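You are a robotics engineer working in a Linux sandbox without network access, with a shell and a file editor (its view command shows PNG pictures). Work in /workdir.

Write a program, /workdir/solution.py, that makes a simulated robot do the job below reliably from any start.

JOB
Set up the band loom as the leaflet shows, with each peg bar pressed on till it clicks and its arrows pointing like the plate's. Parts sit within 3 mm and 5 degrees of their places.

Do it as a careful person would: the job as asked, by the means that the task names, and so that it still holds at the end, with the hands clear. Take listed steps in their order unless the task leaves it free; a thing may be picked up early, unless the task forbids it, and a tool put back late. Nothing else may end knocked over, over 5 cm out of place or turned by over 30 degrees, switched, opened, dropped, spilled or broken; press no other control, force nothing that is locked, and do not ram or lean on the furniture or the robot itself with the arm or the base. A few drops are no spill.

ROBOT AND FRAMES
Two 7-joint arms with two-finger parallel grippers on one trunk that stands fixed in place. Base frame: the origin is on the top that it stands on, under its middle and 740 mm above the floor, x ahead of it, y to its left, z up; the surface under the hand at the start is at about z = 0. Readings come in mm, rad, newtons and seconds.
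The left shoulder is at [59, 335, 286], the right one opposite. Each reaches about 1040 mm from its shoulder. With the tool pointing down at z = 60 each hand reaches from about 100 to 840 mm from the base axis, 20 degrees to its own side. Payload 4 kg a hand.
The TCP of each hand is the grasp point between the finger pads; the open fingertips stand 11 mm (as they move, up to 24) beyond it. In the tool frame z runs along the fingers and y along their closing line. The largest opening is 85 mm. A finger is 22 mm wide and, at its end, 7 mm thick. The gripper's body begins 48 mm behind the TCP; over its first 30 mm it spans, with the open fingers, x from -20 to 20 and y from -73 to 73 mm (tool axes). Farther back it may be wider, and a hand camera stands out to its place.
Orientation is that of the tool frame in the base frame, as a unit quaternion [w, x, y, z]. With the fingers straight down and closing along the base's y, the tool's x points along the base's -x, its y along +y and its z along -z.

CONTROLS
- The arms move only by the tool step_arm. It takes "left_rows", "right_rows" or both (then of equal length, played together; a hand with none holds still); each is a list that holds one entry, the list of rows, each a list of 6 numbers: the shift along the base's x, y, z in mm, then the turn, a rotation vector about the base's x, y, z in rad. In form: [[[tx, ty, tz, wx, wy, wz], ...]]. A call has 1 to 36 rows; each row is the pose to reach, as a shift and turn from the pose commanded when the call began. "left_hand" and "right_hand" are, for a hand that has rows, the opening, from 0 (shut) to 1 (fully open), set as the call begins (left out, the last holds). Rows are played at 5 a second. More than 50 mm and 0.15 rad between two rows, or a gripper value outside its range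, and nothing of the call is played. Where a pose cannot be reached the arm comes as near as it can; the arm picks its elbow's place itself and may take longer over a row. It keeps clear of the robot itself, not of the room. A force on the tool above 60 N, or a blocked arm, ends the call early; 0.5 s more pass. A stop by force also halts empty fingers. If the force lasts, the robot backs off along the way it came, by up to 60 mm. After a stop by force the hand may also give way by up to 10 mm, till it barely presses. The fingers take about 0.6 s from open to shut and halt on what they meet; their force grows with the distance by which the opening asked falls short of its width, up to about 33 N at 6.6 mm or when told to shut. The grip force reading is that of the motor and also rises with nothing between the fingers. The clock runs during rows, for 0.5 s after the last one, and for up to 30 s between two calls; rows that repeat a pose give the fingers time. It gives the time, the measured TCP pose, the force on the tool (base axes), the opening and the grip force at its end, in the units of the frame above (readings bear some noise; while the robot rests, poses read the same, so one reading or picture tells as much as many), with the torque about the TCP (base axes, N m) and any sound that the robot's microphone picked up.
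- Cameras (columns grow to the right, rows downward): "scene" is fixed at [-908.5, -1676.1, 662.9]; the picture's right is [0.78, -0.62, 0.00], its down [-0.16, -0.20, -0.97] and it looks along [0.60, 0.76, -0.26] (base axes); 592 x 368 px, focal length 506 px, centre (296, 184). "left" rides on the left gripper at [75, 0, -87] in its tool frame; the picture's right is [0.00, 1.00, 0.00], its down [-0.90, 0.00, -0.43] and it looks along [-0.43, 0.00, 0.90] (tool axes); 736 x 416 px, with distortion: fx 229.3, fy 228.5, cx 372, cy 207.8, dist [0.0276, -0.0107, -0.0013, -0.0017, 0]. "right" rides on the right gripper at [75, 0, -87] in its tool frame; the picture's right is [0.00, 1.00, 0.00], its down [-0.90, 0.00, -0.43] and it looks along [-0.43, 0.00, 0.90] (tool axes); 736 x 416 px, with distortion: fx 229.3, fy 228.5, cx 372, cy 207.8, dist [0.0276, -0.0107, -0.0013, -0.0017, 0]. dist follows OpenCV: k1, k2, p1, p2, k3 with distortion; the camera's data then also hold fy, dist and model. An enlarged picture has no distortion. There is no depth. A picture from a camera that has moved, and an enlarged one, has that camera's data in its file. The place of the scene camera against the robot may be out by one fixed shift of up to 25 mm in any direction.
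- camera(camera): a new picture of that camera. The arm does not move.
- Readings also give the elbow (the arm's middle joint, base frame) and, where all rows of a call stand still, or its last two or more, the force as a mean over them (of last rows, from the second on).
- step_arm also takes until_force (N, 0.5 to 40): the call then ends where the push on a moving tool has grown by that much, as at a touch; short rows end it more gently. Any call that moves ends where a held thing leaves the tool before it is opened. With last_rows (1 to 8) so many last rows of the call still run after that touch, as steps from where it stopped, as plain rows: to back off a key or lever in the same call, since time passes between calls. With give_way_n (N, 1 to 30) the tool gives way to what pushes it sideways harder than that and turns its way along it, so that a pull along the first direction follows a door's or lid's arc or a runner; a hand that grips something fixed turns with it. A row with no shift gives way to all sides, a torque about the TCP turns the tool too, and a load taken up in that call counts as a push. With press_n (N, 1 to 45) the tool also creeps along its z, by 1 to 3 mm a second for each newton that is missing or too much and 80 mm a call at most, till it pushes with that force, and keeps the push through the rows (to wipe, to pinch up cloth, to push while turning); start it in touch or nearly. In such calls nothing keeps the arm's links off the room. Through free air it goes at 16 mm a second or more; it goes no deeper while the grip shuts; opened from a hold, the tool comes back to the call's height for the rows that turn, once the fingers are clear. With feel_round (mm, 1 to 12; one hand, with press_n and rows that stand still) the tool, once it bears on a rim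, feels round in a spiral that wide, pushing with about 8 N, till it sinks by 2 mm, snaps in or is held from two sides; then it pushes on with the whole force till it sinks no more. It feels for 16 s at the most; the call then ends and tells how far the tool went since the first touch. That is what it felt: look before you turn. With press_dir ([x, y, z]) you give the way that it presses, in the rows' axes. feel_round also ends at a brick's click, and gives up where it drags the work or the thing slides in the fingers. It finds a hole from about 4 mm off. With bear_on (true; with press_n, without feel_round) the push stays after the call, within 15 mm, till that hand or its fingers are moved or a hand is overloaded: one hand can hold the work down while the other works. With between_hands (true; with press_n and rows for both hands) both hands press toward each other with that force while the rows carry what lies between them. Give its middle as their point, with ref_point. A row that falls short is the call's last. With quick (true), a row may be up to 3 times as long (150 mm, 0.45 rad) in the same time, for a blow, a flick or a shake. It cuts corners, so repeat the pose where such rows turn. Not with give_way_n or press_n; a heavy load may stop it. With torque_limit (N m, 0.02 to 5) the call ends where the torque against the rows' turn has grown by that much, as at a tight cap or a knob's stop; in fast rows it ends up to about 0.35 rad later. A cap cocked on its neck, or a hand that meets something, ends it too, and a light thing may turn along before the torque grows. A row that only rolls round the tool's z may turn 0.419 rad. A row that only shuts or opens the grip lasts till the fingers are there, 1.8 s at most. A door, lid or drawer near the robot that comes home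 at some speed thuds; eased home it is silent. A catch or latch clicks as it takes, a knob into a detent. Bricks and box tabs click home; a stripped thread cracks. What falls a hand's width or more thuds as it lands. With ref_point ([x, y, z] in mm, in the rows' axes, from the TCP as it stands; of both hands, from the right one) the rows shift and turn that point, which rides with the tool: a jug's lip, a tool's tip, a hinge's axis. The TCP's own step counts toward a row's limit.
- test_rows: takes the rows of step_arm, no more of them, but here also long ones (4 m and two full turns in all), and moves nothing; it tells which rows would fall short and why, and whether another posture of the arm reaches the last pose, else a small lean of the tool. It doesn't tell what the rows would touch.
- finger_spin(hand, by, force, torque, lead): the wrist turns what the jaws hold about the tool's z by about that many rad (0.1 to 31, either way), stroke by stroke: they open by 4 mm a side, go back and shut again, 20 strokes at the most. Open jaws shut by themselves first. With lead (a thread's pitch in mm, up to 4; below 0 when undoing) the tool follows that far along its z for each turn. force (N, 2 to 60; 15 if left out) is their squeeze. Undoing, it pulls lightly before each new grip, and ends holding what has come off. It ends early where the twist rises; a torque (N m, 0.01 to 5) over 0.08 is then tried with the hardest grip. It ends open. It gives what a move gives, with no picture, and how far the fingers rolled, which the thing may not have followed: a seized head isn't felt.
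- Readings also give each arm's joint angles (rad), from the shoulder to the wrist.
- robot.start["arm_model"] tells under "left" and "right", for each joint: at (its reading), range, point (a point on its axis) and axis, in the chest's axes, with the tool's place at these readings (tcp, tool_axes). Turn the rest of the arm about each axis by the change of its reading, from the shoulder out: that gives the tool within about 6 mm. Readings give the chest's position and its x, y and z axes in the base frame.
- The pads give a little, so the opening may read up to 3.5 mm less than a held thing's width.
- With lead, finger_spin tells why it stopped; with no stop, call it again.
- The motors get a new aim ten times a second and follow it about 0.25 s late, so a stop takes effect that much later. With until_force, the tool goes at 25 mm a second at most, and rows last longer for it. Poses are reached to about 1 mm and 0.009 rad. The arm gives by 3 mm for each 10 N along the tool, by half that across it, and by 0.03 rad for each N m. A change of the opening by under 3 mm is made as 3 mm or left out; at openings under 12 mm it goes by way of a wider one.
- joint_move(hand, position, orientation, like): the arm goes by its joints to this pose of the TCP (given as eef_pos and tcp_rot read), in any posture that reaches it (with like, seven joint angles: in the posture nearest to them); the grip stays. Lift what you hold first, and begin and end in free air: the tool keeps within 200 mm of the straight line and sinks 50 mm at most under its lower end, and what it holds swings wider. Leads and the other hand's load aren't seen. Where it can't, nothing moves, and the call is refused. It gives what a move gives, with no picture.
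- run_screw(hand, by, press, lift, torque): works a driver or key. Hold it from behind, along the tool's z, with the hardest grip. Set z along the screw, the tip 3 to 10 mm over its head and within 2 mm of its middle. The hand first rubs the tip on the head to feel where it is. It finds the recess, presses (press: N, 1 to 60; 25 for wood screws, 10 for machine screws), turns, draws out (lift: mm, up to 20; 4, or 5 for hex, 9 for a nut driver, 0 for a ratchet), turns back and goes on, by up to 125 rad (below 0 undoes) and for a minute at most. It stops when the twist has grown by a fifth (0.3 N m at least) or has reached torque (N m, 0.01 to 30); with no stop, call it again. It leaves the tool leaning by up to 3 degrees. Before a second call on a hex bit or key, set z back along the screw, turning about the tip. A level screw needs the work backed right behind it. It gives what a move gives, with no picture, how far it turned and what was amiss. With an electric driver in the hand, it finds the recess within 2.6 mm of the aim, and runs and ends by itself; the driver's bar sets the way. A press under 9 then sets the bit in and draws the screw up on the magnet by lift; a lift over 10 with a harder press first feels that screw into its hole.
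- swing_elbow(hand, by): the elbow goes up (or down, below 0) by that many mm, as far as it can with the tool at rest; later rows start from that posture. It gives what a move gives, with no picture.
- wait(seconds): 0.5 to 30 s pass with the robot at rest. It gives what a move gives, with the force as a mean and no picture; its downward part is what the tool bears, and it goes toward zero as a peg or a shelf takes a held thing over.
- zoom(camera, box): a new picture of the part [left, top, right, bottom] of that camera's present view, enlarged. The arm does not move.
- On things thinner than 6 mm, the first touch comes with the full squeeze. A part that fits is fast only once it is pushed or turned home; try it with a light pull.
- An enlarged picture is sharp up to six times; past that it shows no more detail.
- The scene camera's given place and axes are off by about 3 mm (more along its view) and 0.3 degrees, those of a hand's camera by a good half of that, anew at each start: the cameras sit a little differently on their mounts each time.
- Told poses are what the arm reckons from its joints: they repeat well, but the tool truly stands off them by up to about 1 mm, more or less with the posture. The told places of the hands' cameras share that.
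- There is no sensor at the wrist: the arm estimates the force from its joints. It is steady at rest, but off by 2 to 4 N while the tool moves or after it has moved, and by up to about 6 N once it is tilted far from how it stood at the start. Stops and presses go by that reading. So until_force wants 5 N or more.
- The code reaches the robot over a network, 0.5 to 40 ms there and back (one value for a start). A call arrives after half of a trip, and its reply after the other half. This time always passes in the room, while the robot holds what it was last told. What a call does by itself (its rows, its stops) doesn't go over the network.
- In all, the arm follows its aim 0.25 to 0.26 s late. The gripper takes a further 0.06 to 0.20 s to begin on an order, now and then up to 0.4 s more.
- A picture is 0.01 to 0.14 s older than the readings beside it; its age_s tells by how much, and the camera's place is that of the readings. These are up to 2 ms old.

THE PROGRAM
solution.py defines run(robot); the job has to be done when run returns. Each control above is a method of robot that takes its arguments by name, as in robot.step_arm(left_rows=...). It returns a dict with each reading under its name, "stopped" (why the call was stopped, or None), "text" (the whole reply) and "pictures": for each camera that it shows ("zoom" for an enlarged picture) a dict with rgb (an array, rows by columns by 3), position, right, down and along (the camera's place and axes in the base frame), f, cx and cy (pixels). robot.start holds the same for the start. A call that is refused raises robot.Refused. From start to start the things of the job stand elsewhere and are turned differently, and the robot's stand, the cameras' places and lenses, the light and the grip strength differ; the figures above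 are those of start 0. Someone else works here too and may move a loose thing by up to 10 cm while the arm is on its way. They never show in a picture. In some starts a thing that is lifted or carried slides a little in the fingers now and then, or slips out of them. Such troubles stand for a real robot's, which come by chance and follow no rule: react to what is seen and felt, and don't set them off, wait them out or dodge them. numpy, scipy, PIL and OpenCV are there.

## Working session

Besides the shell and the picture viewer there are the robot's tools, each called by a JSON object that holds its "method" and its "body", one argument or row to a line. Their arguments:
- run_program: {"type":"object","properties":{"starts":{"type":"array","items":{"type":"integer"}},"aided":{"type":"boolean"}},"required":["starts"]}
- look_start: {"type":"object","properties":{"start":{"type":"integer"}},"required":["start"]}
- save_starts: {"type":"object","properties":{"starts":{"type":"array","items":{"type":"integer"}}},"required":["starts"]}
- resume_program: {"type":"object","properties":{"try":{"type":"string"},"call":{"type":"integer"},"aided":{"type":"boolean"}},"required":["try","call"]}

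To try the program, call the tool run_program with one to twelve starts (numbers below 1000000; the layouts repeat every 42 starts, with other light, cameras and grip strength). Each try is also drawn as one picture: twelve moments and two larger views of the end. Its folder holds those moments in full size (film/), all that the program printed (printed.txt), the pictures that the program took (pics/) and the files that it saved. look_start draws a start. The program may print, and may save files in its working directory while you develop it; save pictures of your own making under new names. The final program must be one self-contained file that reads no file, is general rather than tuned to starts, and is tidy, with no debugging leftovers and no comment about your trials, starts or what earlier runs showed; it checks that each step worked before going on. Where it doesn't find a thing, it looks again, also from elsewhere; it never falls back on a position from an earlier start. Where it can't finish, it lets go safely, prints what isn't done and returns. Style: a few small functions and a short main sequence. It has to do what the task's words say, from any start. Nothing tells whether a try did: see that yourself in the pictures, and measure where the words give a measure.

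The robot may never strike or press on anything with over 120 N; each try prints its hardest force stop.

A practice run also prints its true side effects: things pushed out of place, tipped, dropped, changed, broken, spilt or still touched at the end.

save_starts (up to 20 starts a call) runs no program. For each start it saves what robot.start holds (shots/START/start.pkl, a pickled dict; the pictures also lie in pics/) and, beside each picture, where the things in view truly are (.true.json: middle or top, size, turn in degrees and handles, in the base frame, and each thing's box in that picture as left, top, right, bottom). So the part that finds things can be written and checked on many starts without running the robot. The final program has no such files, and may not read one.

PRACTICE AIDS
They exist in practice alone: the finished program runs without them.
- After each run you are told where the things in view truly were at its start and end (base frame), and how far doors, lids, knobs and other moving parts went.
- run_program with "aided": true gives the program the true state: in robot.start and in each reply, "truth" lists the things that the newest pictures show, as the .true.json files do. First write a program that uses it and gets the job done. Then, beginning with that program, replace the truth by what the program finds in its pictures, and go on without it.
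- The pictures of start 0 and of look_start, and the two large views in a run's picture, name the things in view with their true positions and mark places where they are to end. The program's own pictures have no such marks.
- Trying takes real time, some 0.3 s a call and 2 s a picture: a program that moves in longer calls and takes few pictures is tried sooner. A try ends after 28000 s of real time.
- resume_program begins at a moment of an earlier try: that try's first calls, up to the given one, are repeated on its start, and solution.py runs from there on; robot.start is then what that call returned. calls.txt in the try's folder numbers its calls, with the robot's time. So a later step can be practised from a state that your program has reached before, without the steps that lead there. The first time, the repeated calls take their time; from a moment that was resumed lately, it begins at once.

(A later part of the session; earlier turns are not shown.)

```bash
cd /workdir && cat src/00_head.py src/10_kit.py src/15_vision.py
```

```text
"""Sets up the band loom as its leaflet shows: 15 peg bars, then the hook and the two cups.

Lengths are in mm. Poses are 4x4 matrices in the base frame.
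"""
import copy
import heapq
import itertools
from collections import Counter
from contextlib import suppress
from dataclasses import dataclass
from functools import cached_property, lru_cache

import cv2
import numpy as np
from scipy.spatial.transform import Rotation

cv2.setNumThreads(1)


# ---------------------------------------------------------------- poses

def spin(axis, angles):
    """Rotation matrices about a coordinate axis (0, 1, 2), for angles in rad."""
    c, s = np.cos(angles), np.sin(angles)
    i, j = (axis + 1) % 3, (axis + 2) % 3
    R = np.zeros(np.shape(angles) + (3, 3))
    R[..., axis, axis] = 1
    R[..., i, i], R[..., i, j], R[..., j, i], R[..., j, j] = c, -s, s, c
    return R


def pose(x=0.0, y=0.0, z=0.0, yaw=0.0, pitch=0.0, roll=0.0):
    """A shift followed by turns (degrees) about z, y and x."""
    T = np.eye(4)
    T[:3, :3] = spin(2, np.radians(yaw)) @ spin(1, np.radians(pitch)) @ spin(0, np.radians(roll))
    T[:3, 3] = x, y, z
    return T


def twist(v):
    """The pose of a shift v[:3] and a rotation vector v[3:]."""
    T = np.eye(4)
    T[:3, :3] = cv2.Rodrigues(np.array(v[3:], float))[0]
    T[:3, 3] = v[:3]
    return T


def shifted(T, by):
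    T = T.copy()
    T[..., :3, 3] += by
    return T


def heading(T):
    return np.degrees(np.arctan2(T[1, 0], T[0, 0]))


def levelled(T):
    """The same place and heading, flat on the table."""
    return pose(*T[:2, 3], yaw=heading(T))


def apply(T, points):
    return points @ np.swapaxes(T[..., :3, :3], -1, -2) + T[..., None, :3, 3]


def change(A, B):
    """Shift and rotation vector, in base axes, that lead from A to B."""
    turn = Rotation.from_matrix(B[:3, :3] @ A[:3, :3].T).as_rotvec()
    return np.r_[B[:3, 3] - A[:3, 3], turn]


def gap(A, B):
    """Distance (mm) and angle (degrees) between two poses."""
    d = change(A, B)
    return np.linalg.norm(d[:3]), np.degrees(np.linalg.norm(d[3:]))


inv, norm = np.linalg.inv, np.linalg.norm
UP = np.array([0.0, 0.0, 1.0])
DOWN = pose(roll=180)       # fingers down, camera on the +x side


class Setback(Exception):
    """A step did not work; the job goes on with a fresh look."""


# ---------------------------------------------------------------- the kit
# Shapes are lists of convex solids. Each thing's z points up from its underside; its x points
# along the arrows (plate, bars), toward the shaft (hook) or toward the dovetail (cups).

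def prism(outline, *levels):
    return np.array([(x, y, z) for x, y in outline for z in levels], float)


def mirrored(outline):
    return list(outline) + [(x, -y) for x, y in outline]


def arc(x, y, radius, start=0, end=330):
    angles = np.radians(np.arange(start, end + 1, 30))
    return list(zip(x + radius * np.cos(angles), y + radius * np.sin(angles)))


def cuboid(x, y, z):
    return np.array(list(itertools.product(x, y, z)), float)


def bar_shape(pegs):
    end = 10 * pegs - 0.5
    solids = [prism(mirrored([(-end, 8), (end - 4, 8), (end, 4)]), 0, 9)]
    for x in 20 * np.arange(pegs) - 10 * (pegs - 1):
        for rings in (((9, 5), (11.3, 4.2), (14, 2.9)), ((14, 2.9), (24.3, 2.9)), ((24.5, 4.2), (25.7, 4.1))):
            solids.append(np.vstack([prism(arc(x, 0, r, 30), z) for z, r in rings]))
    return solids


def cup_shape():
    return [prism(mirrored(arc(16.3, 21.3, 5.6, 0, 90) + arc(-16.3, 21.3, 5.6, 90, 180)), 0, 26),
            prism(mirrored([(21, 7.8), (32, 13.2)]), 0, 13)]


def handle_shape():
    return [np.vstack([prism(mirrored([(-43, 5.9), (43, 5.9)]), 2, 11), prism(mirrored([(-43, 4), (43, 4)]), 0, 13),
                       prism(mirrored([(-44.8, 4), (44.8, 4)]), 2, 11)])]


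def plate_shape():
    far = arc(118, 89, 6, 0, 90) + arc(-118, 89, 6, 90, 180) + [(x, NOTCH_Y + 14.1) for x in (-124, 124)]
    near = arc(118, -89, 6, 270, 360) + arc(-118, -89, 6, 180, 270) + [(x, NOTCH_Y - 14.1) for x in (-124, 124)]
    lip = np.array([(114, 14.1), (124, 9.3), (124, 16), (114, 16)])
    lips = [lip * (sx, sy) + (0, NOTCH_Y) for sx in (1, -1) for sy in (1, -1)]
    middle = [(x, y) for x in (-114, 114) for y in (-10, 35)]
    return [prism(outline, 0, PLATE_TOP) for outline in [middle, far, near] + lips]


def pad_shape():
    """The open finger pads in the tool frame, as the hand's camera sees them."""
    return [cuboid((-10.55, 8.4), (s * 42.6, s * 49.6), (-19, 11.3)) for s in (1, -1)]


def hand_shape(opening):
    """What the hand hides from its camera, in the tool frame."""
    tip, half = fingertip(opening), opening / 2
    finger = [cuboid((-11, 11), (half + 0.5, half + 14), (tip - 45, tip + 1)),
              np.vstack([cuboid((-16, 16), (half + 1, half + 28), (tip - 42,)), cuboid((-22, 22), (10, 75), (-70,))])]
    return finger + [solid * (1, -1, 1) for solid in finger] + [cuboid((-35, 35), (-45, 45), (-62, -75))]


PLATE_TOP, NOTCH_Y, HOOK_Y = 8.0, 13.0, -81.0
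ARROW = [prism(mirrored(outline), PLATE_TOP) + (0, HOOK_Y, 0) for outline in ([(58, 4), (91, 4)], [(90, 10), (112, 0)])]
PEGS = {"green": 2, "purple": 3, "pink": 4}
SHAPES = {colour: bar_shape(pegs) for colour, pegs in PEGS.items()}
SHAPES.update(blue=cup_shape(), yellow=cup_shape(), orange=handle_shape(), plate=plate_shape())
LYING = [pose(z=8, roll=roll) @ pose(z=-13) for roll in (90, -90)]
RESTS = {colour: [pose()] + LYING if colour in PEGS else [pose()] for colour in SHAPES}    # ways to lie still
CORNERS = {colour: np.vstack(shape) for colour, shape in SHAPES.items()}
MIDDLES = {colour: (corners.min(0) + corners.max(0)) / 2 for colour, corners in CORNERS.items()}


@lru_cache
def bulk(colour):
    """Points all over a part."""
    shares = np.linspace(0, 0.5, 9)[:, None, None, None]
    points = np.vstack([(solid + shares * (solid[:, None] - solid)).reshape(-1, 3) for solid in SHAPES[colour]])
    return points[np.unique(points // 2, axis=0, return_index=True)[1]]


def slot_rows(*rows):
    """The colour and place on the plate of each bar in these (y, colours) rows."""
    slots = []
    for y, colours in rows:
        lengths = np.array([20 * PEGS[colour] for colour in colours])
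        middles = lengths.cumsum() - lengths / 2 - lengths.sum() / 2
        slots += [Slot(colour, pose(x, y, PLATE_TOP)) for colour, x in zip(colours, middles)]
    return slots


@dataclass(eq=False)
class Slot:
    colour: str
    place: np.ndarray       # in the plate's frame


OUTER, INNER, MIDDLE = ("green", "pink", "green"), ("purple",) * 3, ("pink", "green", "pink")
LEAFLET = [slot_rows((77, OUTER), (45, INNER), (13, MIDDLE)),
           slot_rows((-19, INNER), (-51, OUTER)),
           [Slot("orange", pose(-53, HOOK_Y, 12)), Slot("blue", pose(146.6, NOTCH_Y, yaw=180)),
            Slot("yellow", pose(-146.6, NOTCH_Y))]]
SLOTS = [slot for step in LEAFLET for slot in step]
STOCK = Counter(slot.colour for slot in SLOTS)
KIT_HALF_WIDTH = 400        # farther than this to the right of the plate, things belong to another kit

# ---------------------------------------------------------------- pictures

# Tints are (log red/green, log blue/green), counted from the tint of the table's wood.
TINTS = {"wood": (0, 0), "paper": (-0.07, 0.17), "plate": (-0.11, 0.41), "green": (-0.6, 0.07),
         "purple": (0.11, 0.7), "pink": (0.42, 0.55), "blue": (-0.6, 0.78), "yellow": (0.15, -0.95),
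         "orange": (0.42, -0.6), "teal": (-0.95, 0.33)}
NAMES, TINT_TABLE = list(TINTS), np.array(list(TINTS.values()), np.float32)
WOOD, PAPER, PLATE = 0, 1, 2
STRETCH = np.float32([1.7, 1])
GLOSSY_BELOW = {"plate": 7.9, "blue": 12.9, "yellow": 12.9}   # lower down, their walls mirror the table
ON_TABLE = (30, 30, 0.01, 1e-4, 1e-4, 0.5)      # how far a fit may shift (mm) and turn (rad) a thing
NEARLY_LEVEL = (10, 10, 1.5, 0.006, 0.006, 0.1)
IN_HAND = (4, 0.2, 0.02, 1e-4, 1e-4, 1e-4)


def sample(image, uv):
    uv = uv.astype(np.float32)
    return cv2.remap(image, uv[..., 0], uv[..., 1], cv2.INTER_LINEAR)


def raw_tint(rgb):
    logs = np.log(rgb + 4.0, dtype=np.float32)
    return logs[..., ::2] - logs[..., 1:2]


def wood_tint(rgb):
    """The tint of the table in a camera that looks down at it."""
    pixels = rgb[:200:3, 150:-150:3].reshape(-1, 3)
    tints = raw_tint(pixels[(pixels[:, 1] > 50) & (pixels[:, 0] < 250)])
    tints = tints[(np.abs(tints - (0.155, -0.32)) < (0.1, 0.12)).all(1)]
    wood = np.percentile(tints, 35, axis=0)
    for _ in range(3):
        wood = np.median(tints[norm(tints - wood, axis=1) < 0.06], 0)
    return wood.astype(np.float32)


def camera_pose(picture):
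    T = pose(*picture["position"])
    T[:3, :3] = Rotation.from_matrix(np.c_[picture["right"], picture["down"], picture["along"]]).as_matrix()
    return T


class Shot:
    """A picture without distortion, and the camera that took it."""

    def __init__(self, picture, camera, wood):
        self.camera, self.wood = camera, wood
        self.f, self.centre = picture["f"], np.array([picture["cx"], picture["cy"]]) - 0.5
        rgb = np.ascontiguousarray(picture["rgb"])
        if "dist" in picture:
            K = np.array([[self.f, 0, self.centre[0]], [0, picture["fy"], self.centre[1]], [0, 0, 1]])
            square = np.array([[self.f, 0, self.centre[0]], [0, self.f, self.centre[1]], [0, 0, 1]])
            rgb = cv2.undistort(rgb, K, np.array(picture["dist"], float), None, square)
        self.rgb = rgb.astype(np.float32)
        self.hidden = np.pad(rgb[1:-1, 1:-1].max(2) == 0, 1, constant_values=True).astype(np.uint8)

    def project(self, points):
        local = (points - self.camera[:3, 3]) @ self.camera[:3, :3]
        return local[..., :2] / np.maximum(local[..., 2:], 10) * self.f + self.centre

    def locate(self, uv, z):
        """The points at height z that these pixels show."""
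        rays = np.concatenate([(uv - self.centre) / self.f, np.ones_like(uv[..., :1])], -1) @ self.camera[:3, :3].T
        return self.camera[:3, 3] + rays * (z - self.camera[2, 3]) / np.minimum(rays[..., 2:], -0.05)

    def grain(self, point):
        """The width of a pixel at a point."""
        return norm(point - self.camera[:3, 3]) / self.f

    def draw(self, shape, T, mask=None):
        mask = np.zeros_like(self.hidden) if mask is None else mask
        for solid in shape:
            corners = apply(T, solid)
            ahead = (corners - self.camera[:3, 3]) @ self.camera[:3, 2] - 10
            front, behind = corners[ahead > 0], corners[ahead <= 0]
            share = ahead[ahead > 0, None] / (ahead[ahead > 0, None] - ahead[ahead <= 0])
            cuts = (front[:, None] + share[..., None] * (behind - front[:, None])).reshape(-1, 3)
            if len(front):
                uv = np.round(16 * self.project(np.vstack([front, cuts]))).astype(np.int32)
                cv2.fillConvexPoly(mask, cv2.convexHull(uv), 1, shift=4)
        return mask

    def distances(self, rgb):
        """How far pixels are from each tint; gloss may have paled them part of the way to white."""
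        u, v = np.moveaxis((raw_tint(rgb) - self.wood - TINT_TABLE[PAPER]) * STRETCH, -1, 0).copy()
        found = []
        for k, (a, b) in enumerate((TINT_TABLE - TINT_TABLE[PAPER]) * STRETCH):
            depth = np.clip((a * u + b * v) / (a * a + b * b), 0.65, 1.1) if NAMES[k] in STOCK else 1
            found.append(cv2.magnitude(u - depth * a, v - depth * b))
        return np.stack(found)

    @cached_property
    def labels(self):
        return self.distances(self.rgb).argmin(0)

    def likeness(self, rgb, colour):
        """How far the pixels of some lines have a colour, from 0 to 1."""
        if colour == "dark":
            grey = rgb.mean(2)
            low, high = grey.min(1, keepdims=True), grey.max(1, keepdims=True)
            return (high - grey) / np.maximum(high - low, high / 2 + 1)
        d = self.distances(rgb)
        own, other = d[NAMES.index(colour)], np.delete(d, NAMES.index(colour), 0).min(0)
        return np.clip(0.5 + 4 * (other - own), 0, 1)

    def outline(self, shape, T, spacing):
        """Points along the visible outline of a shape, with their outward normals in the picture."""
        points, normals, hulls = [], [], []
        for solid in shape:
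            corners = apply(T, solid)
            uv = self.project(corners)
            a = cv2.convexHull(uv.astype(np.float32), returnPoints=False)[:, 0]
            b = np.roll(a, -1)
            lengths = norm(uv[b] - uv[a], axis=1) + 1e-6
            outward = (uv[b] - uv[a])[:, ::-1] * (1, -1) / lengths[:, None]
            ends = lengths.cumsum()
            along = np.arange(spacing / 2, ends[-1], max(spacing, ends[-1] / 300))
            k = np.searchsorted(ends, along)
            points.append(corners[b[k]] + ((ends[k] - along) / lengths[k])[:, None] * (corners[a[k]] - corners[b[k]]))
            normals.append(outward[k])
            hulls.append((outward.T, (outward * uv[a]).sum(1)))
        points, normals = np.vstack(points), np.vstack(normals)
        outside = self.project(points) + np.array([0.1, 3])[:, None, None] * normals
        seen = sample(1 - self.hidden, outside).all(0)
        for outward, limit in hulls:
            seen &= (outside @ outward > limit).any(2).all(0)
        return points[seen], normals[seen]

    def edges(self, uv, normals, colour, reach):
        """How far along each normal the colour really ends, and how clear that edge is."""
        t = np.arange(-reach - 4, reach + 5)
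        rgb = sample(self.rgb, uv[:, None] + t[:, None] * normals[:, None])
        like = self.likeness(rgb, colour)
        drop = (like[:, 1:-7] + like[:, 2:-6] - like[:, 6:-2] - like[:, 7:-1]) / 2
        sharp = (like[:, 3:-5] - like[:, 5:-3]) / 2
        best = (drop + sharp - 0.3 * np.abs(t[4:-4]) / reach).argmax(1)
        rows = np.arange(len(uv))
        window = rgb[rows[:, None], best[:, None] + np.arange(9)]
        inner, outer = window[:, :2].mean(1), window[:, 7:].mean(1)
        foreign = outer - inner
        if colour != "dark":        # leave out what shading alone could make of the inner colour
            foreign -= inner * ((foreign * inner).sum(1) / ((inner ** 2).sum(1) + 1e-6))[:, None]
        contrast = norm(foreign, axis=1) + 1e-6
        share = 1 - np.einsum("nkc,nc->nk", window[:, 2:7] - inner[:, None], foreign) / contrast[:, None] ** 2
        offset = t[4:-4][best] - 2.5 + np.clip(share, -0.1, 1.1).sum(1)
        return offset, (drop[rows, best] > 0.45) * np.minimum(contrast / 20, 1)

    def fit(self, shape, colour, T, freedom=ON_TABLE, reaches=(8, 5, 3, 3), axes=np.eye(3)):
        """Moves a shape till its outline lies on the edges of a colour; also tells the share that does."""
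        start, spread, agreed = T, np.r_[freedom, 0.5], 0.0
        middle = shape[0].mean(0)
        for reach in reaches:
            points, normals = self.outline(shape, T, 3.0)
            sure = (points - T[:3, 3]) @ T[:3, 2] > GLOSSY_BELOW.get(colour, -np.inf)
            points, normals = points[sure], normals[sure]
            if len(points) < 12:
                return T, 0.0
            uv, pivot = self.project(points), apply(T, middle[None])[0]
            offset, weight = self.edges(uv, normals, colour, reach)
            depth = (points - self.camera[:3, 3]) @ self.camera[:3, 2]
            slope = np.c_[normals * self.f, -((uv - self.centre) * normals).sum(1)] / depth[:, None]
            slope = slope @ self.camera[:3, :3].T
            J = np.c_[slope @ axes, np.cross(points - pivot, slope) @ axes, np.ones(len(uv))] * spread
            gone = change(start @ pose(*middle), T @ pose(*middle)).reshape(2, 3) @ axes
            prior, step = np.r_[gone.ravel(), 0] / spread, np.zeros(7)
            for scale in (reach, reach / 2, reach / 5):
                w = weight / (1 + ((offset - J @ step) / scale) ** 2) ** 2
                step = np.linalg.solve(J.T @ (w[:, None] * J) + np.eye(7), J.T @ (w * offset) - prior)
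            agreed = np.mean((weight > 0) & (np.abs(offset - J @ step) < 1))
            shift, turn = (step * spread)[:6].reshape(2, 3) @ axes.T
            T = pose(*pivot + shift) @ twist(np.r_[0, 0, 0, turn]) @ pose(*-pivot) @ T
        return T, agreed


# ---------------------------------------------------------------- finding things

@dataclass(eq=False)
class Part:
    colour: str
    pose: np.ndarray
    score: float = 1.0      # how well it matched its picture
    grain: float = 9.0      # mm per pixel there
    askew: bool = False     # it lies on or against something else

    @property
    def centre(self):
        return apply(self.pose, MIDDLES[self.colour][None])[0]


def blobs(shot, colour):
    """Masks and contours of the patches of a colour that are about as large as its thing."""
    own = ((shot.labels == NAMES.index(colour)) & (shot.hidden == 0)).astype(np.uint8)
    length = np.ptp(CORNERS[colour][:, 0])
    for contour in cv2.findContours(own, cv2.RETR_EXTERNAL, cv2.CHAIN_APPROX_NONE)[0]:
        rim = shot.locate(contour[:, 0].astype(float), 10)[:, :2].astype(np.float32)
        if len(rim) > 20 and 0.5 * length < 2 * cv2.minEnclosingCircle(rim)[1] < 1.4 * length + 50:
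            blob = cv2.drawContours(np.zeros_like(own), [contour], 0, 1, -1)
            ring = cv2.dilate(blob, np.ones((11, 11))) > cv2.dilate(blob, np.ones((7, 7)))
            if own[blob > 0].mean() > 0.4 and np.mean(shot.labels[ring] == WOOD) > 0.3:
                yield blob, contour[:, 0].astype(float)


def overlap(shot, colour, T, blob):
    drawn = cv2.subtract(shot.draw(SHAPES[colour], T), shot.hidden)
    return cv2.countNonZero(drawn & blob) / max(cv2.countNonZero(drawn | blob), 1)


def guesses(shot, colour, contour):
    """Resting poses whose outlines have about the extent of a contour, in every direction."""
    angles = np.radians(np.arange(0, 360, 15))
    rays = np.array([np.cos(angles), np.sin(angles)])
    middle = (contour.min(0) + contour.max(0)) / 2
    turns = np.array([pose(*shot.locate(middle, 10)[:2], yaw=yaw) for yaw in range(0, 360, 10)])
    found = []
    for rest in RESTS[colour]:
        misfit = (contour @ rays).max(0) - (shot.project(apply(turns @ rest, CORNERS[colour])) @ rays).max(1)
        shift = misfit @ rays.T / 12
        cost = (misfit - shift @ rays).std(1)
        for k in np.flatnonzero((cost < np.roll(cost, 1)) & (cost <= np.roll(cost, -1))):
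            found.append((cost[k], shifted(turns[k] @ rest, shot.locate(middle + shift[k], 10) - shot.locate(middle, 10))))
    found.sort(key=lambda guess: guess[0])
    return [T for cost, T in found[:6] if cost < 2 * found[0][0] + 0.5]


def shaft_contrast(shot, T):
    """How much a thin line ahead of the hook's handle stands out from its sides."""
    line = np.array([[(x, y, 6.5) for x in range(52, 90, 2)] for y in (-7, 0, 7)], float)
    tint = raw_tint(sample(shot.rgb, shot.project(apply(T, line))))[..., 1]
    return np.median(tint[1] - np.maximum(tint[0], tint[2]))


def identify(shot, colour, blob, contour):
    """The resting pose that explains a blob best."""
    grain = shot.grain(shot.locate(contour[0], 10))
    reach = int(2 + 4 / grain)
    fits = [shot.fit(SHAPES[colour], colour, T, reaches=(reach, reach // 2 + 1, 3))
            for T in guesses(shot, colour, contour)]
    best, agreed = max(fits, key=lambda fit: overlap(shot, colour, fit[0], blob))
    if colour == "orange":
        best = max((best, best @ pose(yaw=180)), key=lambda T: shaft_contrast(shot, T))
    elif colour in PEGS:
        best = max((best, best @ pose(yaw=180)), key=lambda T: overlap(shot, colour, T, blob))
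    return Part(colour, best, overlap(shot, colour, best, blob) * min(0.6 + agreed, 1), grain)


def find_parts(shot):
    """The parts that lie on the table, wholly in view."""
    border = cv2.dilate(shot.hidden, np.ones((5, 5)))
    found = [identify(shot, colour, blob, contour) for colour in STOCK for blob, contour in blobs(shot, colour)
             if not (blob & border).any()]
    return [part for part in found if part.score > 0.72]


def triangulate(shots, masks):
    """The point nearest to the rays through the middles of the masks."""
    across, origins = [], []
    for shot, mask in zip(shots, masks):
        ray = shot.locate(np.argwhere(mask).mean(0)[::-1], 0) - shot.camera[:3, 3]
        across.append(np.eye(3) - np.outer(ray, ray) / (ray @ ray))
        origins.append(across[-1] @ shot.camera[:3, 3])
    return np.linalg.solve(sum(across), sum(origins))


def identify_askew(shots, masks, colour):
    """The pose, of any kind, that best explains the masks in several pictures."""
    middle, random = pose(*MIDDLES[colour]), np.random.default_rng(0)

    def rated(T):
        return np.mean([overlap(shot, colour, T @ inv(middle), mask) for shot, mask in zip(shots, masks)]), T

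    centre = triangulate(shots, masks)
    trials = [rated(pose(*centre, yaw=yaw, roll=roll)) for yaw in range(0, 180, 20) for roll in range(0, 360, 45)]
    for keep, size in ((10, 1), (6, 0.6), (3, 0.35), (2, 0.2), (1, 0.1)):
        trials = sorted(trials, key=lambda trial: -trial[0])[:keep]
        for k, _ in itertools.product(range(keep), range(60)):
            step = size * random.normal(0, (8, 4, 4, 0.5, 0.25, 0.2)) * (random.random(6) < 0.5)
            trials[k] = max(trials[k], rated(trials[k][1] @ twist(step)), key=lambda trial: trial[0])
    score, T = trials[0]
    return Part(colour, T @ inv(middle), score, askew=True)
```

```bash
cd /workdir && cat src/20_kin.py src/25_room.py src/30_arm.py src/40_table.py
```

```text
# ---------------------------------------------------------------- the robot's shape

UPPER_ARM, FOREARM, HAND = 420.8, 314.4, 309.5
SHOULDER = {"left": np.array([60.0, 330, 286]), "right": np.array([60.0, -330, 286])}
JOINT_SIGN = {"left": np.array([-1, 1, 1, 1, 1, 1, 1]), "right": np.array([1, 1, -1, 1, -1, 1, -1])}
JOINT_LOW = np.array([-2.2, -0.7, -1.7, 0.35, -2.5, 0.3, -2.93])
JOINT_HIGH = np.array([2.2, 1.7, 1.7, 2.43, 2.5, 1.95, 2.93])
SWINGS = (0.0, -0.5, 0.5, -1.0, 1.0)    # choices of the third joint, which swings the elbow
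FLANGE = np.diag([-1.0, -1, 1])


def forward(side, q):
    """Tool poses and elbow places for rows of joint angles."""
    upper = spin(2, q[:, 0]) @ spin(1, q[:, 1])
    fore = upper @ spin(2, q[:, 2]) @ spin(1, q[:, 3])
    R = fore @ spin(2, q[:, 4]) @ spin(1, q[:, 5]) @ spin(2, q[:, 6]) @ FLANGE
    elbow = SHOULDER[side] + UPPER_ARM * upper[:, :, 2]
    T = np.tile(np.eye(4), (len(q), 1, 1))
    T[:, :3, :3], T[:, :3, 3] = R, elbow + FOREARM * fore[:, :, 2] + HAND * R[:, :, 2]
    return T, elbow


def inverse(side, T, swing):
    """Joint angles for tool poses and elbow swings; NaN where out of reach."""
    w = T[..., :3, 3] - HAND * T[..., :3, 2] - SHOULDER[side]
    with np.errstate(invalid="ignore"):
        q4 = np.arccos(((w ** 2).sum(-1) - UPPER_ARM ** 2 - FOREARM ** 2) / (2 * UPPER_ARM * FOREARM))
        q3, q4 = np.broadcast_arrays(swing, q4)
        out, aside = FOREARM * np.sin(q4) * np.cos(q3), FOREARM * np.sin(q4) * np.sin(q3)
        ahead = np.sqrt(w[..., 0] ** 2 + w[..., 1] ** 2 - aside ** 2)
        q1 = np.arctan2(w[..., 1], w[..., 0]) - np.arctan2(aside, ahead)
        q2 = np.arctan2(ahead, w[..., 2]) - np.arctan2(out, UPPER_ARM + FOREARM * np.cos(q4))
        fore = spin(2, q1) @ spin(1, q2) @ spin(2, q3) @ spin(1, q4)
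        M = np.swapaxes(fore, -1, -2) @ T[..., :3, :3] @ FLANGE
        return np.stack([q1, q2, q3, q4, np.arctan2(M[..., 1, 2], M[..., 0, 2]), np.arccos(M[..., 2, 2]),
                         np.arctan2(M[..., 2, 1], -M[..., 2, 0])], -1)


def within_limits(q, allowance=0.0):
    return ((q > JOINT_LOW - allowance) & (q < JOINT_HIGH + allowance)).all(-1)


def predict(side, q, poses):
    """The joint path of step_arm along tool poses: it always takes the smallest joint step."""
    path = [q]
    for goal in poses:
        for _ in range(2):
            T = forward(side, q + np.vstack([np.zeros(7), 1e-4 * np.eye(7)]))[0]
            moves = np.concatenate([T[1:], goal[None]])
            turns = moves[:, :3, :3] @ T[0, :3, :3].T
            d = np.c_[(moves - T[0])[:, :3, 3] / 1000, (turns - turns.transpose(0, 2, 1))[:, [2, 0, 1], [1, 2, 0]] / 2]
            J = d[:7].T / 1e-4
            q = q + J.T @ np.linalg.solve(J @ J.T + 1e-5 * np.eye(6), d[7])
        path.append(q)


def fingertip(opening):
    """How far the fingertips stand beyond the TCP."""
    return np.sqrt(57.15 ** 2 - (opening / 2 - 5) ** 2) - 32.2


def hand_balls(opening):
    """Balls (x, y, z, radius with margin) that wrap the hand, in the tool frame."""
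    tip, half = fingertip(opening), opening / 2
    finger = [(x, half + 3.5, tip - 3.5, 3.5) for x in (-7.5, 0, 7.5)]
    finger += [(x, half + 6, tip - back, 7.5) for x in (-4, 4) for back in (14, 24, 34)]
    finger += [(x, y, z, 17) for x in (-5, 5) for y, z in ((half + 16, tip - 54), (half / 2 + 38, -56))]
    finger += [(0, 58, -78, 21), (-47, 8, -84, 18), (-47, 8, -104, 18), (82, 6, -97, 26), (58, 26, -147, 26)]
    body = [(0, 0, -74, 30), (55, 0, -115, 18)] + [(0, 0, -z, 48) for z in (120, 155, 190, 230, 270)]
    return np.array(finger + [(x, -y, z, r) for x, y, z, r in finger] + body + [(0, 0, -HAND, 62)])


def robot_balls(side, q, hand):
    """Centres and radii of the balls round an arm and its hand, for rows of joint angles."""
    T, elbow = forward(side, q)
    wrist = T[:, :3, 3] - HAND * T[:, :3, 2]
    links = [SHOULDER[side] + t * (elbow - SHOULDER[side]) for t in (0.5, 0.67, 0.84, 1)]
    links += [elbow + t * (wrist - elbow) for t in (0.2, 0.4, 0.6, 0.8)]
    centres = np.concatenate([apply(T, hand[:, :3]), np.stack(links, 1)], 1)
    return centres, np.r_[hand[:, 3], 80, 80, 85, 90, 80, 65, 62, 62]


def block(T, half, radius=0.0):
    """An obstacle: a box with these half sizes, grown by a radius."""
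    return np.r_[T[:3, :3].ravel(), T[:3, 3] @ T[:3, :3], half, radius]


def block_corners(b):
    return (cuboid(*np.outer(b[12:15] + b[15], (-1, 1))) + b[9:12]) @ b[:9].reshape(3, 3).T


def rod(a, b, radius):
    a, b = np.array(a, float), np.array(b, float)
    d = b - a
    T = pose(*(a + b) / 2, yaw=np.degrees(np.arctan2(d[1], d[0])), pitch=-np.degrees(np.arcsin(d[2] / norm(d))))
    return block(T, (norm(d) / 2, 0, 0), radius)


def clearance(centres, radii, blocks):
    """The least distance between each set of balls and the obstacles."""
    B = np.array(blocks, np.float32)
    axes = B[:, :9].reshape(-1, 3, 3).transpose(1, 2, 0).reshape(3, -1)
    local = (centres.astype(np.float32) @ axes).reshape(centres.shape[:2] + (3, len(B)))
    out = np.abs(local - B[:, 9:12].T) - B[:, 12:15].T
    distance = np.sqrt((np.maximum(out, 0) ** 2).sum(2)) + np.minimum(out.max(2), 0) - B[:, 15]
    return (distance.min(2) - radii).min(1)


TRUNK = [rod((0, 0, -40), (0, 0, 15), 64), block(pose(-22, 0, 87), (102, 25, 18), 10),
         rod((0, 0, 100), (-165, 0, 720), 35), rod((-165, 0, 720), (-110, 0, 830), 70)]
TRUNK += [rod((60, y, 0), (60, y, 200), 54) for y in (330, -330)]
TRUNK += [rod((60, y, 230), (60, y, 300), 68) for y in (330, -330)]
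TABLE = block(pose(z=-50), (3000, 3000, 49))

COLUMNS = [prism(arc(60, y, 52), 0, 330) for y in (330, -330)] + [prism(arc(0, 0, 58), 0, 50), cuboid((-125, 85), (-30, 30), (60, 110))]


def part_blocks(colour, T):
    """A part as obstacles: its body, and its pegs, dovetail or shaft."""
    shape = SHAPES[colour]
    rest = np.vstack(shape[1:]) if shape[1:] else cuboid((45, 99), (-2, 8), (4, 9))
    return [block(T @ pose(*(solid.min(0) + solid.max(0)) / 2), np.ptp(solid, axis=0) / 2) for solid in (shape[0], rest)]


def plate_blocks(T):
    """The plate as obstacles: its slab, and the hook's cradles."""
    cradles = [block(T @ pose(x, HOOK_Y, 11), (half, 12, 11)) for x, half in ((-94, 10), (-18, 3))]
    return [block(T @ pose(z=PLATE_TOP / 2), (124, 95, PLATE_TOP / 2))] + cradles


def load_balls(colour, in_hand):
    """Balls round a part that the hand carries."""
    body = SHAPES[colour][0]
    (back, _, low), (front, half, high) = body.min(0), body.max(0)
    xs = np.linspace(back + 6, 95 if colour == "orange" else front, 6)
    balls = [(x, y, (low + high) / 2, 8) for x in xs for y in {8 - half, half - 8}]
    balls += [(x, 0, 22, 5) for x in xs if colour in PEGS]
    return np.c_[apply(in_hand, np.array(balls)[:, :3]), np.array(balls)[:, 3]]

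# ---------------------------------------------------------------- the room, from wide pictures

CELL = 5
GRID = np.stack(np.meshgrid(np.arange(-100.0, 1000, CELL), np.arange(-1100.0, 1100, CELL), 0, indexing="ij"), -1)[:, :, 0]


@lru_cache(16)
def from_above(shot):
    """A picture's colours and labels (-1 where unseen) on a grid over the table."""
    uv = shot.project(GRID)
    rgb = sample(shot.rgb, uv)
    return rgb, np.where(sample(1 - shot.hidden, uv) > 0, shot.distances(rgb).argmin(0), -1)


def morph(mask, operation, rows, columns):
    return cv2.morphologyEx(mask.astype(np.uint8), operation, np.ones((rows, columns), np.uint8)) > 0


def patches(mask):
    """The grid points of each connected patch."""
    count, index = cv2.connectedComponents(mask.astype(np.uint8))
    return [GRID[index == k][:, :2].astype(np.float32) for k in range(1, count)]


def find_wall(shots, axis, beyond):
    """Where the table ends along x or y: at the farthest long dark line with paler paint behind it."""
    junction = np.zeros(GRID.shape[:2], bool)
    for shot in shots:
        rgb, labels = from_above(shot)
        blue, light = raw_tint(rgb)[..., 1] - shot.wood[1], np.log(rgb[..., 1] + 4)
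        blue_before, blue_behind, light_before, light_behind, label_before, label_behind = (
            np.roll(image, cells, axis) for image in (blue, light, labels) for cells in (4, -3))
        junction |= ((label_before == WOOD) & (label_behind >= 0) & (blue_behind - blue_before > 0.06)
                     & ((light_before + light_behind) / 2 - light > 0.12))
    length = morph(junction, cv2.MORPH_DILATE, 2 - axis, 1 + axis).sum(1 - axis) * CELL
    places = GRID[:, 0, 0] if axis == 0 else GRID[0, :, 1]
    long = places[(length >= min(300, 0.8 * length[places > beyond].max())) & (places > beyond)]
    return long[-1] - 3 * CELL


def find_leaflets(shots, back_wall):
    """Obstacles for the leaflets, which lean back from a long white edge on the table."""
    front = np.zeros(GRID.shape[:2], bool)
    for shot in shots:
        labels = from_above(shot)[1]
        covered = sum(np.roll(labels != WOOD, -cells, 0) for cells in range(16)) >= 14
        front |= (labels == PAPER) & (np.roll(labels, -1, 0) == PAPER) & (np.roll(labels, 1, 0) == WOOD) & covered
    front = morph(morph(front & (GRID[..., 0] > 300), cv2.MORPH_DILATE, 3, 1), cv2.MORPH_OPEN, 1, 15)
    leaflets = []
    for edge in patches(morph(front, cv2.MORPH_CLOSE, 1, 21)):
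        slope, x = np.polyfit(edge[:, 1], edge[:, 0], 1)
        left = edge[:, 1].max()
        right = min(edge[:, 1].min(), left - 420)
        y = (left + right) / 2
        if edge[:, 0].mean() < back_wall - 60 and np.ptp(edge[:, 1]) > 100:
            sheet = pose(x + slope * y - CELL / 2, y, yaw=-np.degrees(np.arctan(slope)), pitch=30)
            leaflets.append(block(sheet @ pose(100, 0, 135), (100, (left - right) / 2 + 8, 185)))
    return leaflets


def find_plate(shots):
    """The pose of the plate, or None."""
    views = np.array([from_above(shot)[1] for shot in shots])
    best, most = None, 0.5
    for points in patches((views == PLATE).any(0) & ~(views == WOOD).any(0)):
        (x, y), size, yaw = cv2.minAreaRect(points)
        if np.abs(np.sort(size) - (190, 248)).max() > 30:
            continue
        ends = [pose(x, y, yaw=yaw + turn + 90 * (size[0] < size[1])) for turn in (0, 180)]
        arrow = max(ends, key=lambda T: sum(np.sum(shot.labels[shot.draw(ARROW, T) > shot.hidden] == PAPER) for shot in shots))
        for shot in shots:
            T, agreed = shot.fit(SHAPES["plate"], "plate", arrow)
            agreed *= np.mean(sample(1 - shot.hidden, shot.project(apply(T, CORNERS["plate"]))[None])) ** 0.5
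            if agreed > most:
                best, most = T, agreed
    return best


def find_clutter(shots, known):
    """Obstacles, strip by strip, for whatever stands on the table besides the known obstacles."""
    seen, bare = np.zeros((2,) + GRID.shape[:2], bool)
    for shot in shots:
        rgb, labels = from_above(shot)
        grey = rgb[..., 1].astype(np.uint8)
        near = (labels >= 0) & (norm(GRID - shot.camera[:3, 3], axis=2) < 620) & (GRID[..., 0] > 100)
        seen |= near
        bare |= near & (labels == WOOD) & (grey > 0.75 * cv2.medianBlur(grey, 15))
    away = np.zeros(GRID.shape[:2])
    away[seen & ~bare] = clearance(GRID[seen & ~bare][:, None] + 10 * UP, 0, known)
    index = cv2.connectedComponents((away > 10).astype(np.uint8))[1]
    clutter = np.isin(index, np.flatnonzero(np.bincount(index[away > 28], minlength=1) >= 6))
    strip = np.arange(len(GRID))[:, None] // 6
    blocks = []
    for k in np.unique(strip[clutter.any(1)]):
        for points in patches(morph(clutter & (strip == k), cv2.MORPH_CLOSE, 7, 9)):
            blocks.append(block(pose(*(points.min(0) + points.max(0)) / 2), (*np.ptp(points, axis=0) / 2, 55), 5))
    return blocks


# ---------------------------------------------------------------- moving an arm

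class Arm:
    """One arm with its gripper and camera."""

    def __init__(self, robot, side):
        self.robot, self.side, self.clicks = robot, side, 0
        self.read(robot.start)
        self.aim = self.tool        # the pose last commanded, from which rows count
        self.hover = None           # the pose from which the hand went down
        self.lens = robot.start["pictures"][side]
        self.eye = inv(self.tool) @ camera_pose(self.lens)
        self.wood, self.calibrated = None, False
        self.load, self.in_hand = None, None    # the part in the fingers and its pose in the tool frame

    def read(self, reply):
        w, x, y, z = reply[self.side + "_tcp_rot"]
        self.tool = pose(*reply[self.side + "_eef_pos"])
        self.tool[:3, :3] = Rotation.from_quat([x, y, z, w]).as_matrix()
        self.joints = JOINT_SIGN[self.side] * reply[self.side + "_joint angles"]
        self.opening = reply[self.side + "_grip_width"]
        self.clicks += "snap" in reply.get("heard", "")

    def call(self, control, **arguments):
        """Makes a move; tells why it was stopped or refused, if it was."""
        try:
            reply = control(**arguments)
        except self.robot.Refused as refusal:
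            return str(refusal)
        self.read(reply)
        return reply["stopped"]

    def posture(self):
        """The joint angles of the simple arm model at the present tool pose."""
        q = inverse(self.side, self.tool, self.joints[2])
        return q if np.abs(q - self.joints).max() < 0.3 else self.joints

    def play(self, poses, opening=None, step=49.0, **options):
        """Moves straight from pose to pose; tells why the arm stopped early, if it did."""
        if opening is not None:
            options[self.side + "_hand"] = float(np.clip(opening / 85, 0, 1))
        poses = [T for a, b in zip([self.aim, *poses], poses) for T in straight(a, b, step)]
        for first in range(0, len(poses), 36):
            rows = poses[first:first + 36]
            options[self.side + "_rows"] = [[change(self.aim, T).tolist() for T in rows]]
            stopped = self.call(self.robot.step_arm, **options)
            far, turn = gap(self.tool, rows[-1])
            self.aim = self.tool if stopped or "press_n" in options or far > 3 or turn > 1.5 else rows[-1]
            if stopped:
                return stopped
        return None

    def grip(self, opening):
        """Sets the fingers, with the tool at rest."""
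        return self.play([self.aim] * 2, opening)

    def back_off(self):
        """Goes back up to where the hand came down from."""
        return None if self.hover is None else self.play([self.hover], step=15)

    def set_joints(self, q, goal):
        x, y, z, w = Rotation.from_matrix(goal[:3, :3]).as_quat().tolist()
        stopped = self.call(self.robot.joint_move, hand=self.side, position=goal[:3, 3].tolist(),
                            orientation=[w, x, y, z], like=(JOINT_SIGN[self.side] * q).tolist())
        self.aim = self.tool
        return stopped

    def follow(self, way, is_clear, then=(), opening=None):
        """Moves along a joint path, by rows if the elbow will behave and else by joint moves."""
        poses = forward(self.side, way)[0]
        rows, last, self.hover = [], self.aim, None
        for T, following in zip(poses, poses[1:]):
            far, turn = gap(last, following)
            if far > 47 or turn > 8.2:
                rows.append(last := T)
        rows.append(poses[-1])
        likely = predict(self.side, way[0], rows + list(then))
        smooth = np.abs(np.diff(likely[:len(rows) + 1], axis=0)).max() < 0.4
        if smooth and is_clear(likely[:len(rows) + 1], likely[len(rows):]):
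            return self.play(rows, opening)
        covered = np.r_[0, np.abs(np.diff(way, axis=0)).max(1).cumsum()]
        legs = int(covered[-1] / 0.8) + 1
        for k in range(1, legs + 1):
            i = np.abs(covered - covered[-1] * k / legs).argmin()
            if stopped := self.set_joints(way[i], poses[i]):
                return stopped
        return self.play([poses[-1]], opening)

    def zoom(self, at, span):
        size, f = np.array(self.lens["rgb"].shape[1::-1]), self.lens["f"]
        local = apply(inv(self.tool @ self.eye), at[None])[0]
        half = size / size[1] * np.clip(span * f / local[2], 40, size[1] / 2)
        middle = np.clip(local[:2] / local[2] * f + (self.lens["cx"], self.lens["cy"]), half, size - half)
        box = np.r_[middle - half, middle + half].round().astype(int).tolist()
        return self.robot.zoom(camera=self.side, box=box)["pictures"]["zoom"]

    def look(self, at=None, span=75.0, hide_load=True):
        """A wide picture, or an enlarged one that shows at least this span round a point."""
        picture = self.robot.camera(camera=self.side)["pictures"][self.side] if at is None else self.zoom(at, span)
        turned = camera_pose(picture) @ inv(self.eye)
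        self.tool = shifted(turned, (self.tool - turned)[:3, 3])
        if at is None and self.opening > 84 and not self.calibrated:
            self.calibrate(picture)
        shot = Shot(picture, self.tool @ self.eye, self.wood)
        shot.draw(hand_shape(self.opening), self.tool, shot.hidden)
        shot.draw(COLUMNS, np.eye(4), shot.hidden)
        if self.load and hide_load:
            shot.draw(SHAPES[self.load.colour], self.tool @ self.in_hand, shot.hidden)
        return shot

    def calibrate(self, picture):
        """Learns the table's tint, and from the open finger pads where the camera truly sits."""
        self.wood = wood_tint(picture["rgb"])
        shot = Shot(picture, self.tool @ self.eye, self.wood)
        outer = [cuboid((4, 14), (s * 47.6, s * 72), (-50, 17)) for s in (1, -1)]
        roots = [cuboid((-15, 15), (s * 39, s * 72), (-50, -18)) for s in (1, -1)]
        shot.draw(outer + roots, self.tool, shot.hidden)
        pads, agreed = shot.fit(pad_shape(), "dark", self.tool, (5, 5, 5, 1e-4, 1e-4, 1e-4), (10, 6, 4, 3, 3))
        self.calibrated = agreed > 0.6
        if self.calibrated:
            self.eye = inv(self.tool) @ shifted(shot.camera, (self.tool - pads)[:3, 3])

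    def blocks(self, q):
        """This arm as an obstacle to the other one."""
        (T,), (elbow,) = forward(self.side, q[None])
        wrist = T[:3, 3] - HAND * T[:3, 2]
        return [rod(SHOULDER[self.side], elbow, 75), rod(elbow, wrist, 65), rod(wrist, T[:3, 3], 60),
                block(T @ pose(20, 0, -70), (80, 75, 95), 15)]


def straight(start, goal, step):
    """Poses along the straight way to a goal, close enough together for rows."""
    d = change(start, goal)
    n = int(max(norm(d[:3]) / step, norm(d[3:]) / 0.147)) + 1
    return [twist(np.r_[start[:3, 3], 0, 0, 0] + d * k / n) @ shifted(start, -start[:3, 3]) for k in range(1, n + 1)]


def joint_line(*postures):
    legs = [np.linspace(a, b, int(np.abs(b - a).max() / 0.012) + 2)[1:] for a, b in zip(postures, postures[1:])]
    return np.vstack([postures[0]] + legs)


# ---------------------------------------------------------------- what is where

class Table:
    """All that is known about the things on the table."""

    def __init__(self):
        self.walls, self.leaflets, self.clutter = [], [], []    # obstacles
        self.left_wall = None
        self.plate = self.plate_at_first = None
        self.loose = []
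        self.filled = []        # slots that hold their part
        self.doubt = None       # a place where things may not be as they are thought to be
        self.failed = []        # tool poses from which a move went wrong

    def things(self, but=None):
        """The colour and pose of each part."""
        return ([(part.colour, part.pose) for part in self.loose if part is not but]
                + [(slot.colour, self.plate @ slot.place) for slot in self.filled if slot is not but])

    def fixtures(self):
        return TRUNK + self.walls + self.leaflets + self.clutter

    def obstacles(self, but=None):
        blocks = [TABLE] + self.fixtures() + ([] if self.plate is None else plate_blocks(self.plate))
        return blocks + [b for colour, T in self.things(but) for b in part_blocks(colour, T)]

    def missing(self):
        return STOCK - Counter(colour for colour, _ in self.things())

    def failures(self, place, within):
        return sum(norm(tool[:3, 3] - place) < within for tool in self.failed)

    def near(self, colour, place, within):
        """The loose part of a colour that lies nearest to a place."""
        parts = [part for part in self.loose if part.colour == colour and norm(part.centre - place) < within]
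        return min(parts, key=lambda part: norm(part.centre - place), default=None)

    def lose(self, part, place=None):
        self.doubt = part.centre if place is None else place
        self.loose = [other for other in self.loose if other is not part]

    def hide_filled(self, shot, colours=STOCK):
        for slot in self.filled:
            if slot.colour in colours:
                shot.draw(SHAPES[slot.colour], self.plate @ slot.place, shot.hidden)

    def forget(self, shot):
        """Forgets the loose parts in whose places a picture shows the bare table or plate."""
        for part in self.loose:
            there = shot.draw(SHAPES[part.colour], part.pose) > 0
            bare = np.isin(shot.labels[there], (WOOD, PLATE)) & (shot.hidden[there] == 0)
            if len(bare) > 100 and bare.mean() > 0.75:
                self.lose(part)

    def note(self, shot):
        """Takes in the parts that a picture shows lying on the table."""
        self.hide_filled(shot)
        seen = []
        for found in find_parts(shot):
            part = self.near(found.colour, found.centre, 22)
            if part is None:
                self.loose.append(part := found)
            elif found.grain < max(1.2 * part.grain, 0.5):
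                part.pose, part.score, part.grain, part.askew = found.pose, found.score, found.grain, False
            seen.append(part)
        self.forget(shot)
        return seen

    def add_askew(self, part):
        """Takes in a part that lies on something, which may be its slot."""
        for slot in SLOTS:
            far, turn = gap(part.pose, self.plate @ slot.place)
            if slot.colour == part.colour and slot not in self.filled and far < 2.5 and min(turn, 180 - turn) < 6:
                return self.filled.append(slot)
        return self.loose.append(part)

    def unexplained(self, shot, colour):
        """Hides the known things in a picture; gives the mask of the largest patch of a colour that is left."""
        own = shot.labels == NAMES.index(colour)
        shot.draw([block_corners(b) for b in self.leaflets + self.clutter], np.eye(4), shot.hidden)
        for other, T in self.things():
            rim = 1 + 2 * int(np.ceil(1.5 / shot.grain(T[:3, 3])))
            shot.hidden |= morph(shot.draw(SHAPES[other], T), cv2.MORPH_DILATE, rim, rim) & (~own | (other == colour))
        grain = shot.grain(shot.locate(shot.centre, 0))
        speck, gaps = max(2, round(2 / grain)), round(25 / grain)
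        own = morph(own & (shot.hidden == 0), cv2.MORPH_OPEN, speck, speck)
        count, index = cv2.connectedComponents(morph(own, cv2.MORPH_CLOSE, gaps, gaps).astype(np.uint8))
        places = shot.locate(np.argwhere(own)[:, ::-1], 15)
        in_kit = (norm(places - self.plate[:3, 3], axis=1) < 600) & (places[:, 1] > self.plate[1, 3] - KIT_HALF_WIDTH)
        areas = np.bincount(index[own], in_kit & (places[:, 0] > -70), count) * grain ** 2
        return (own & (index == areas.argmax())).astype(np.uint8) if areas.max() > 100 else None
```

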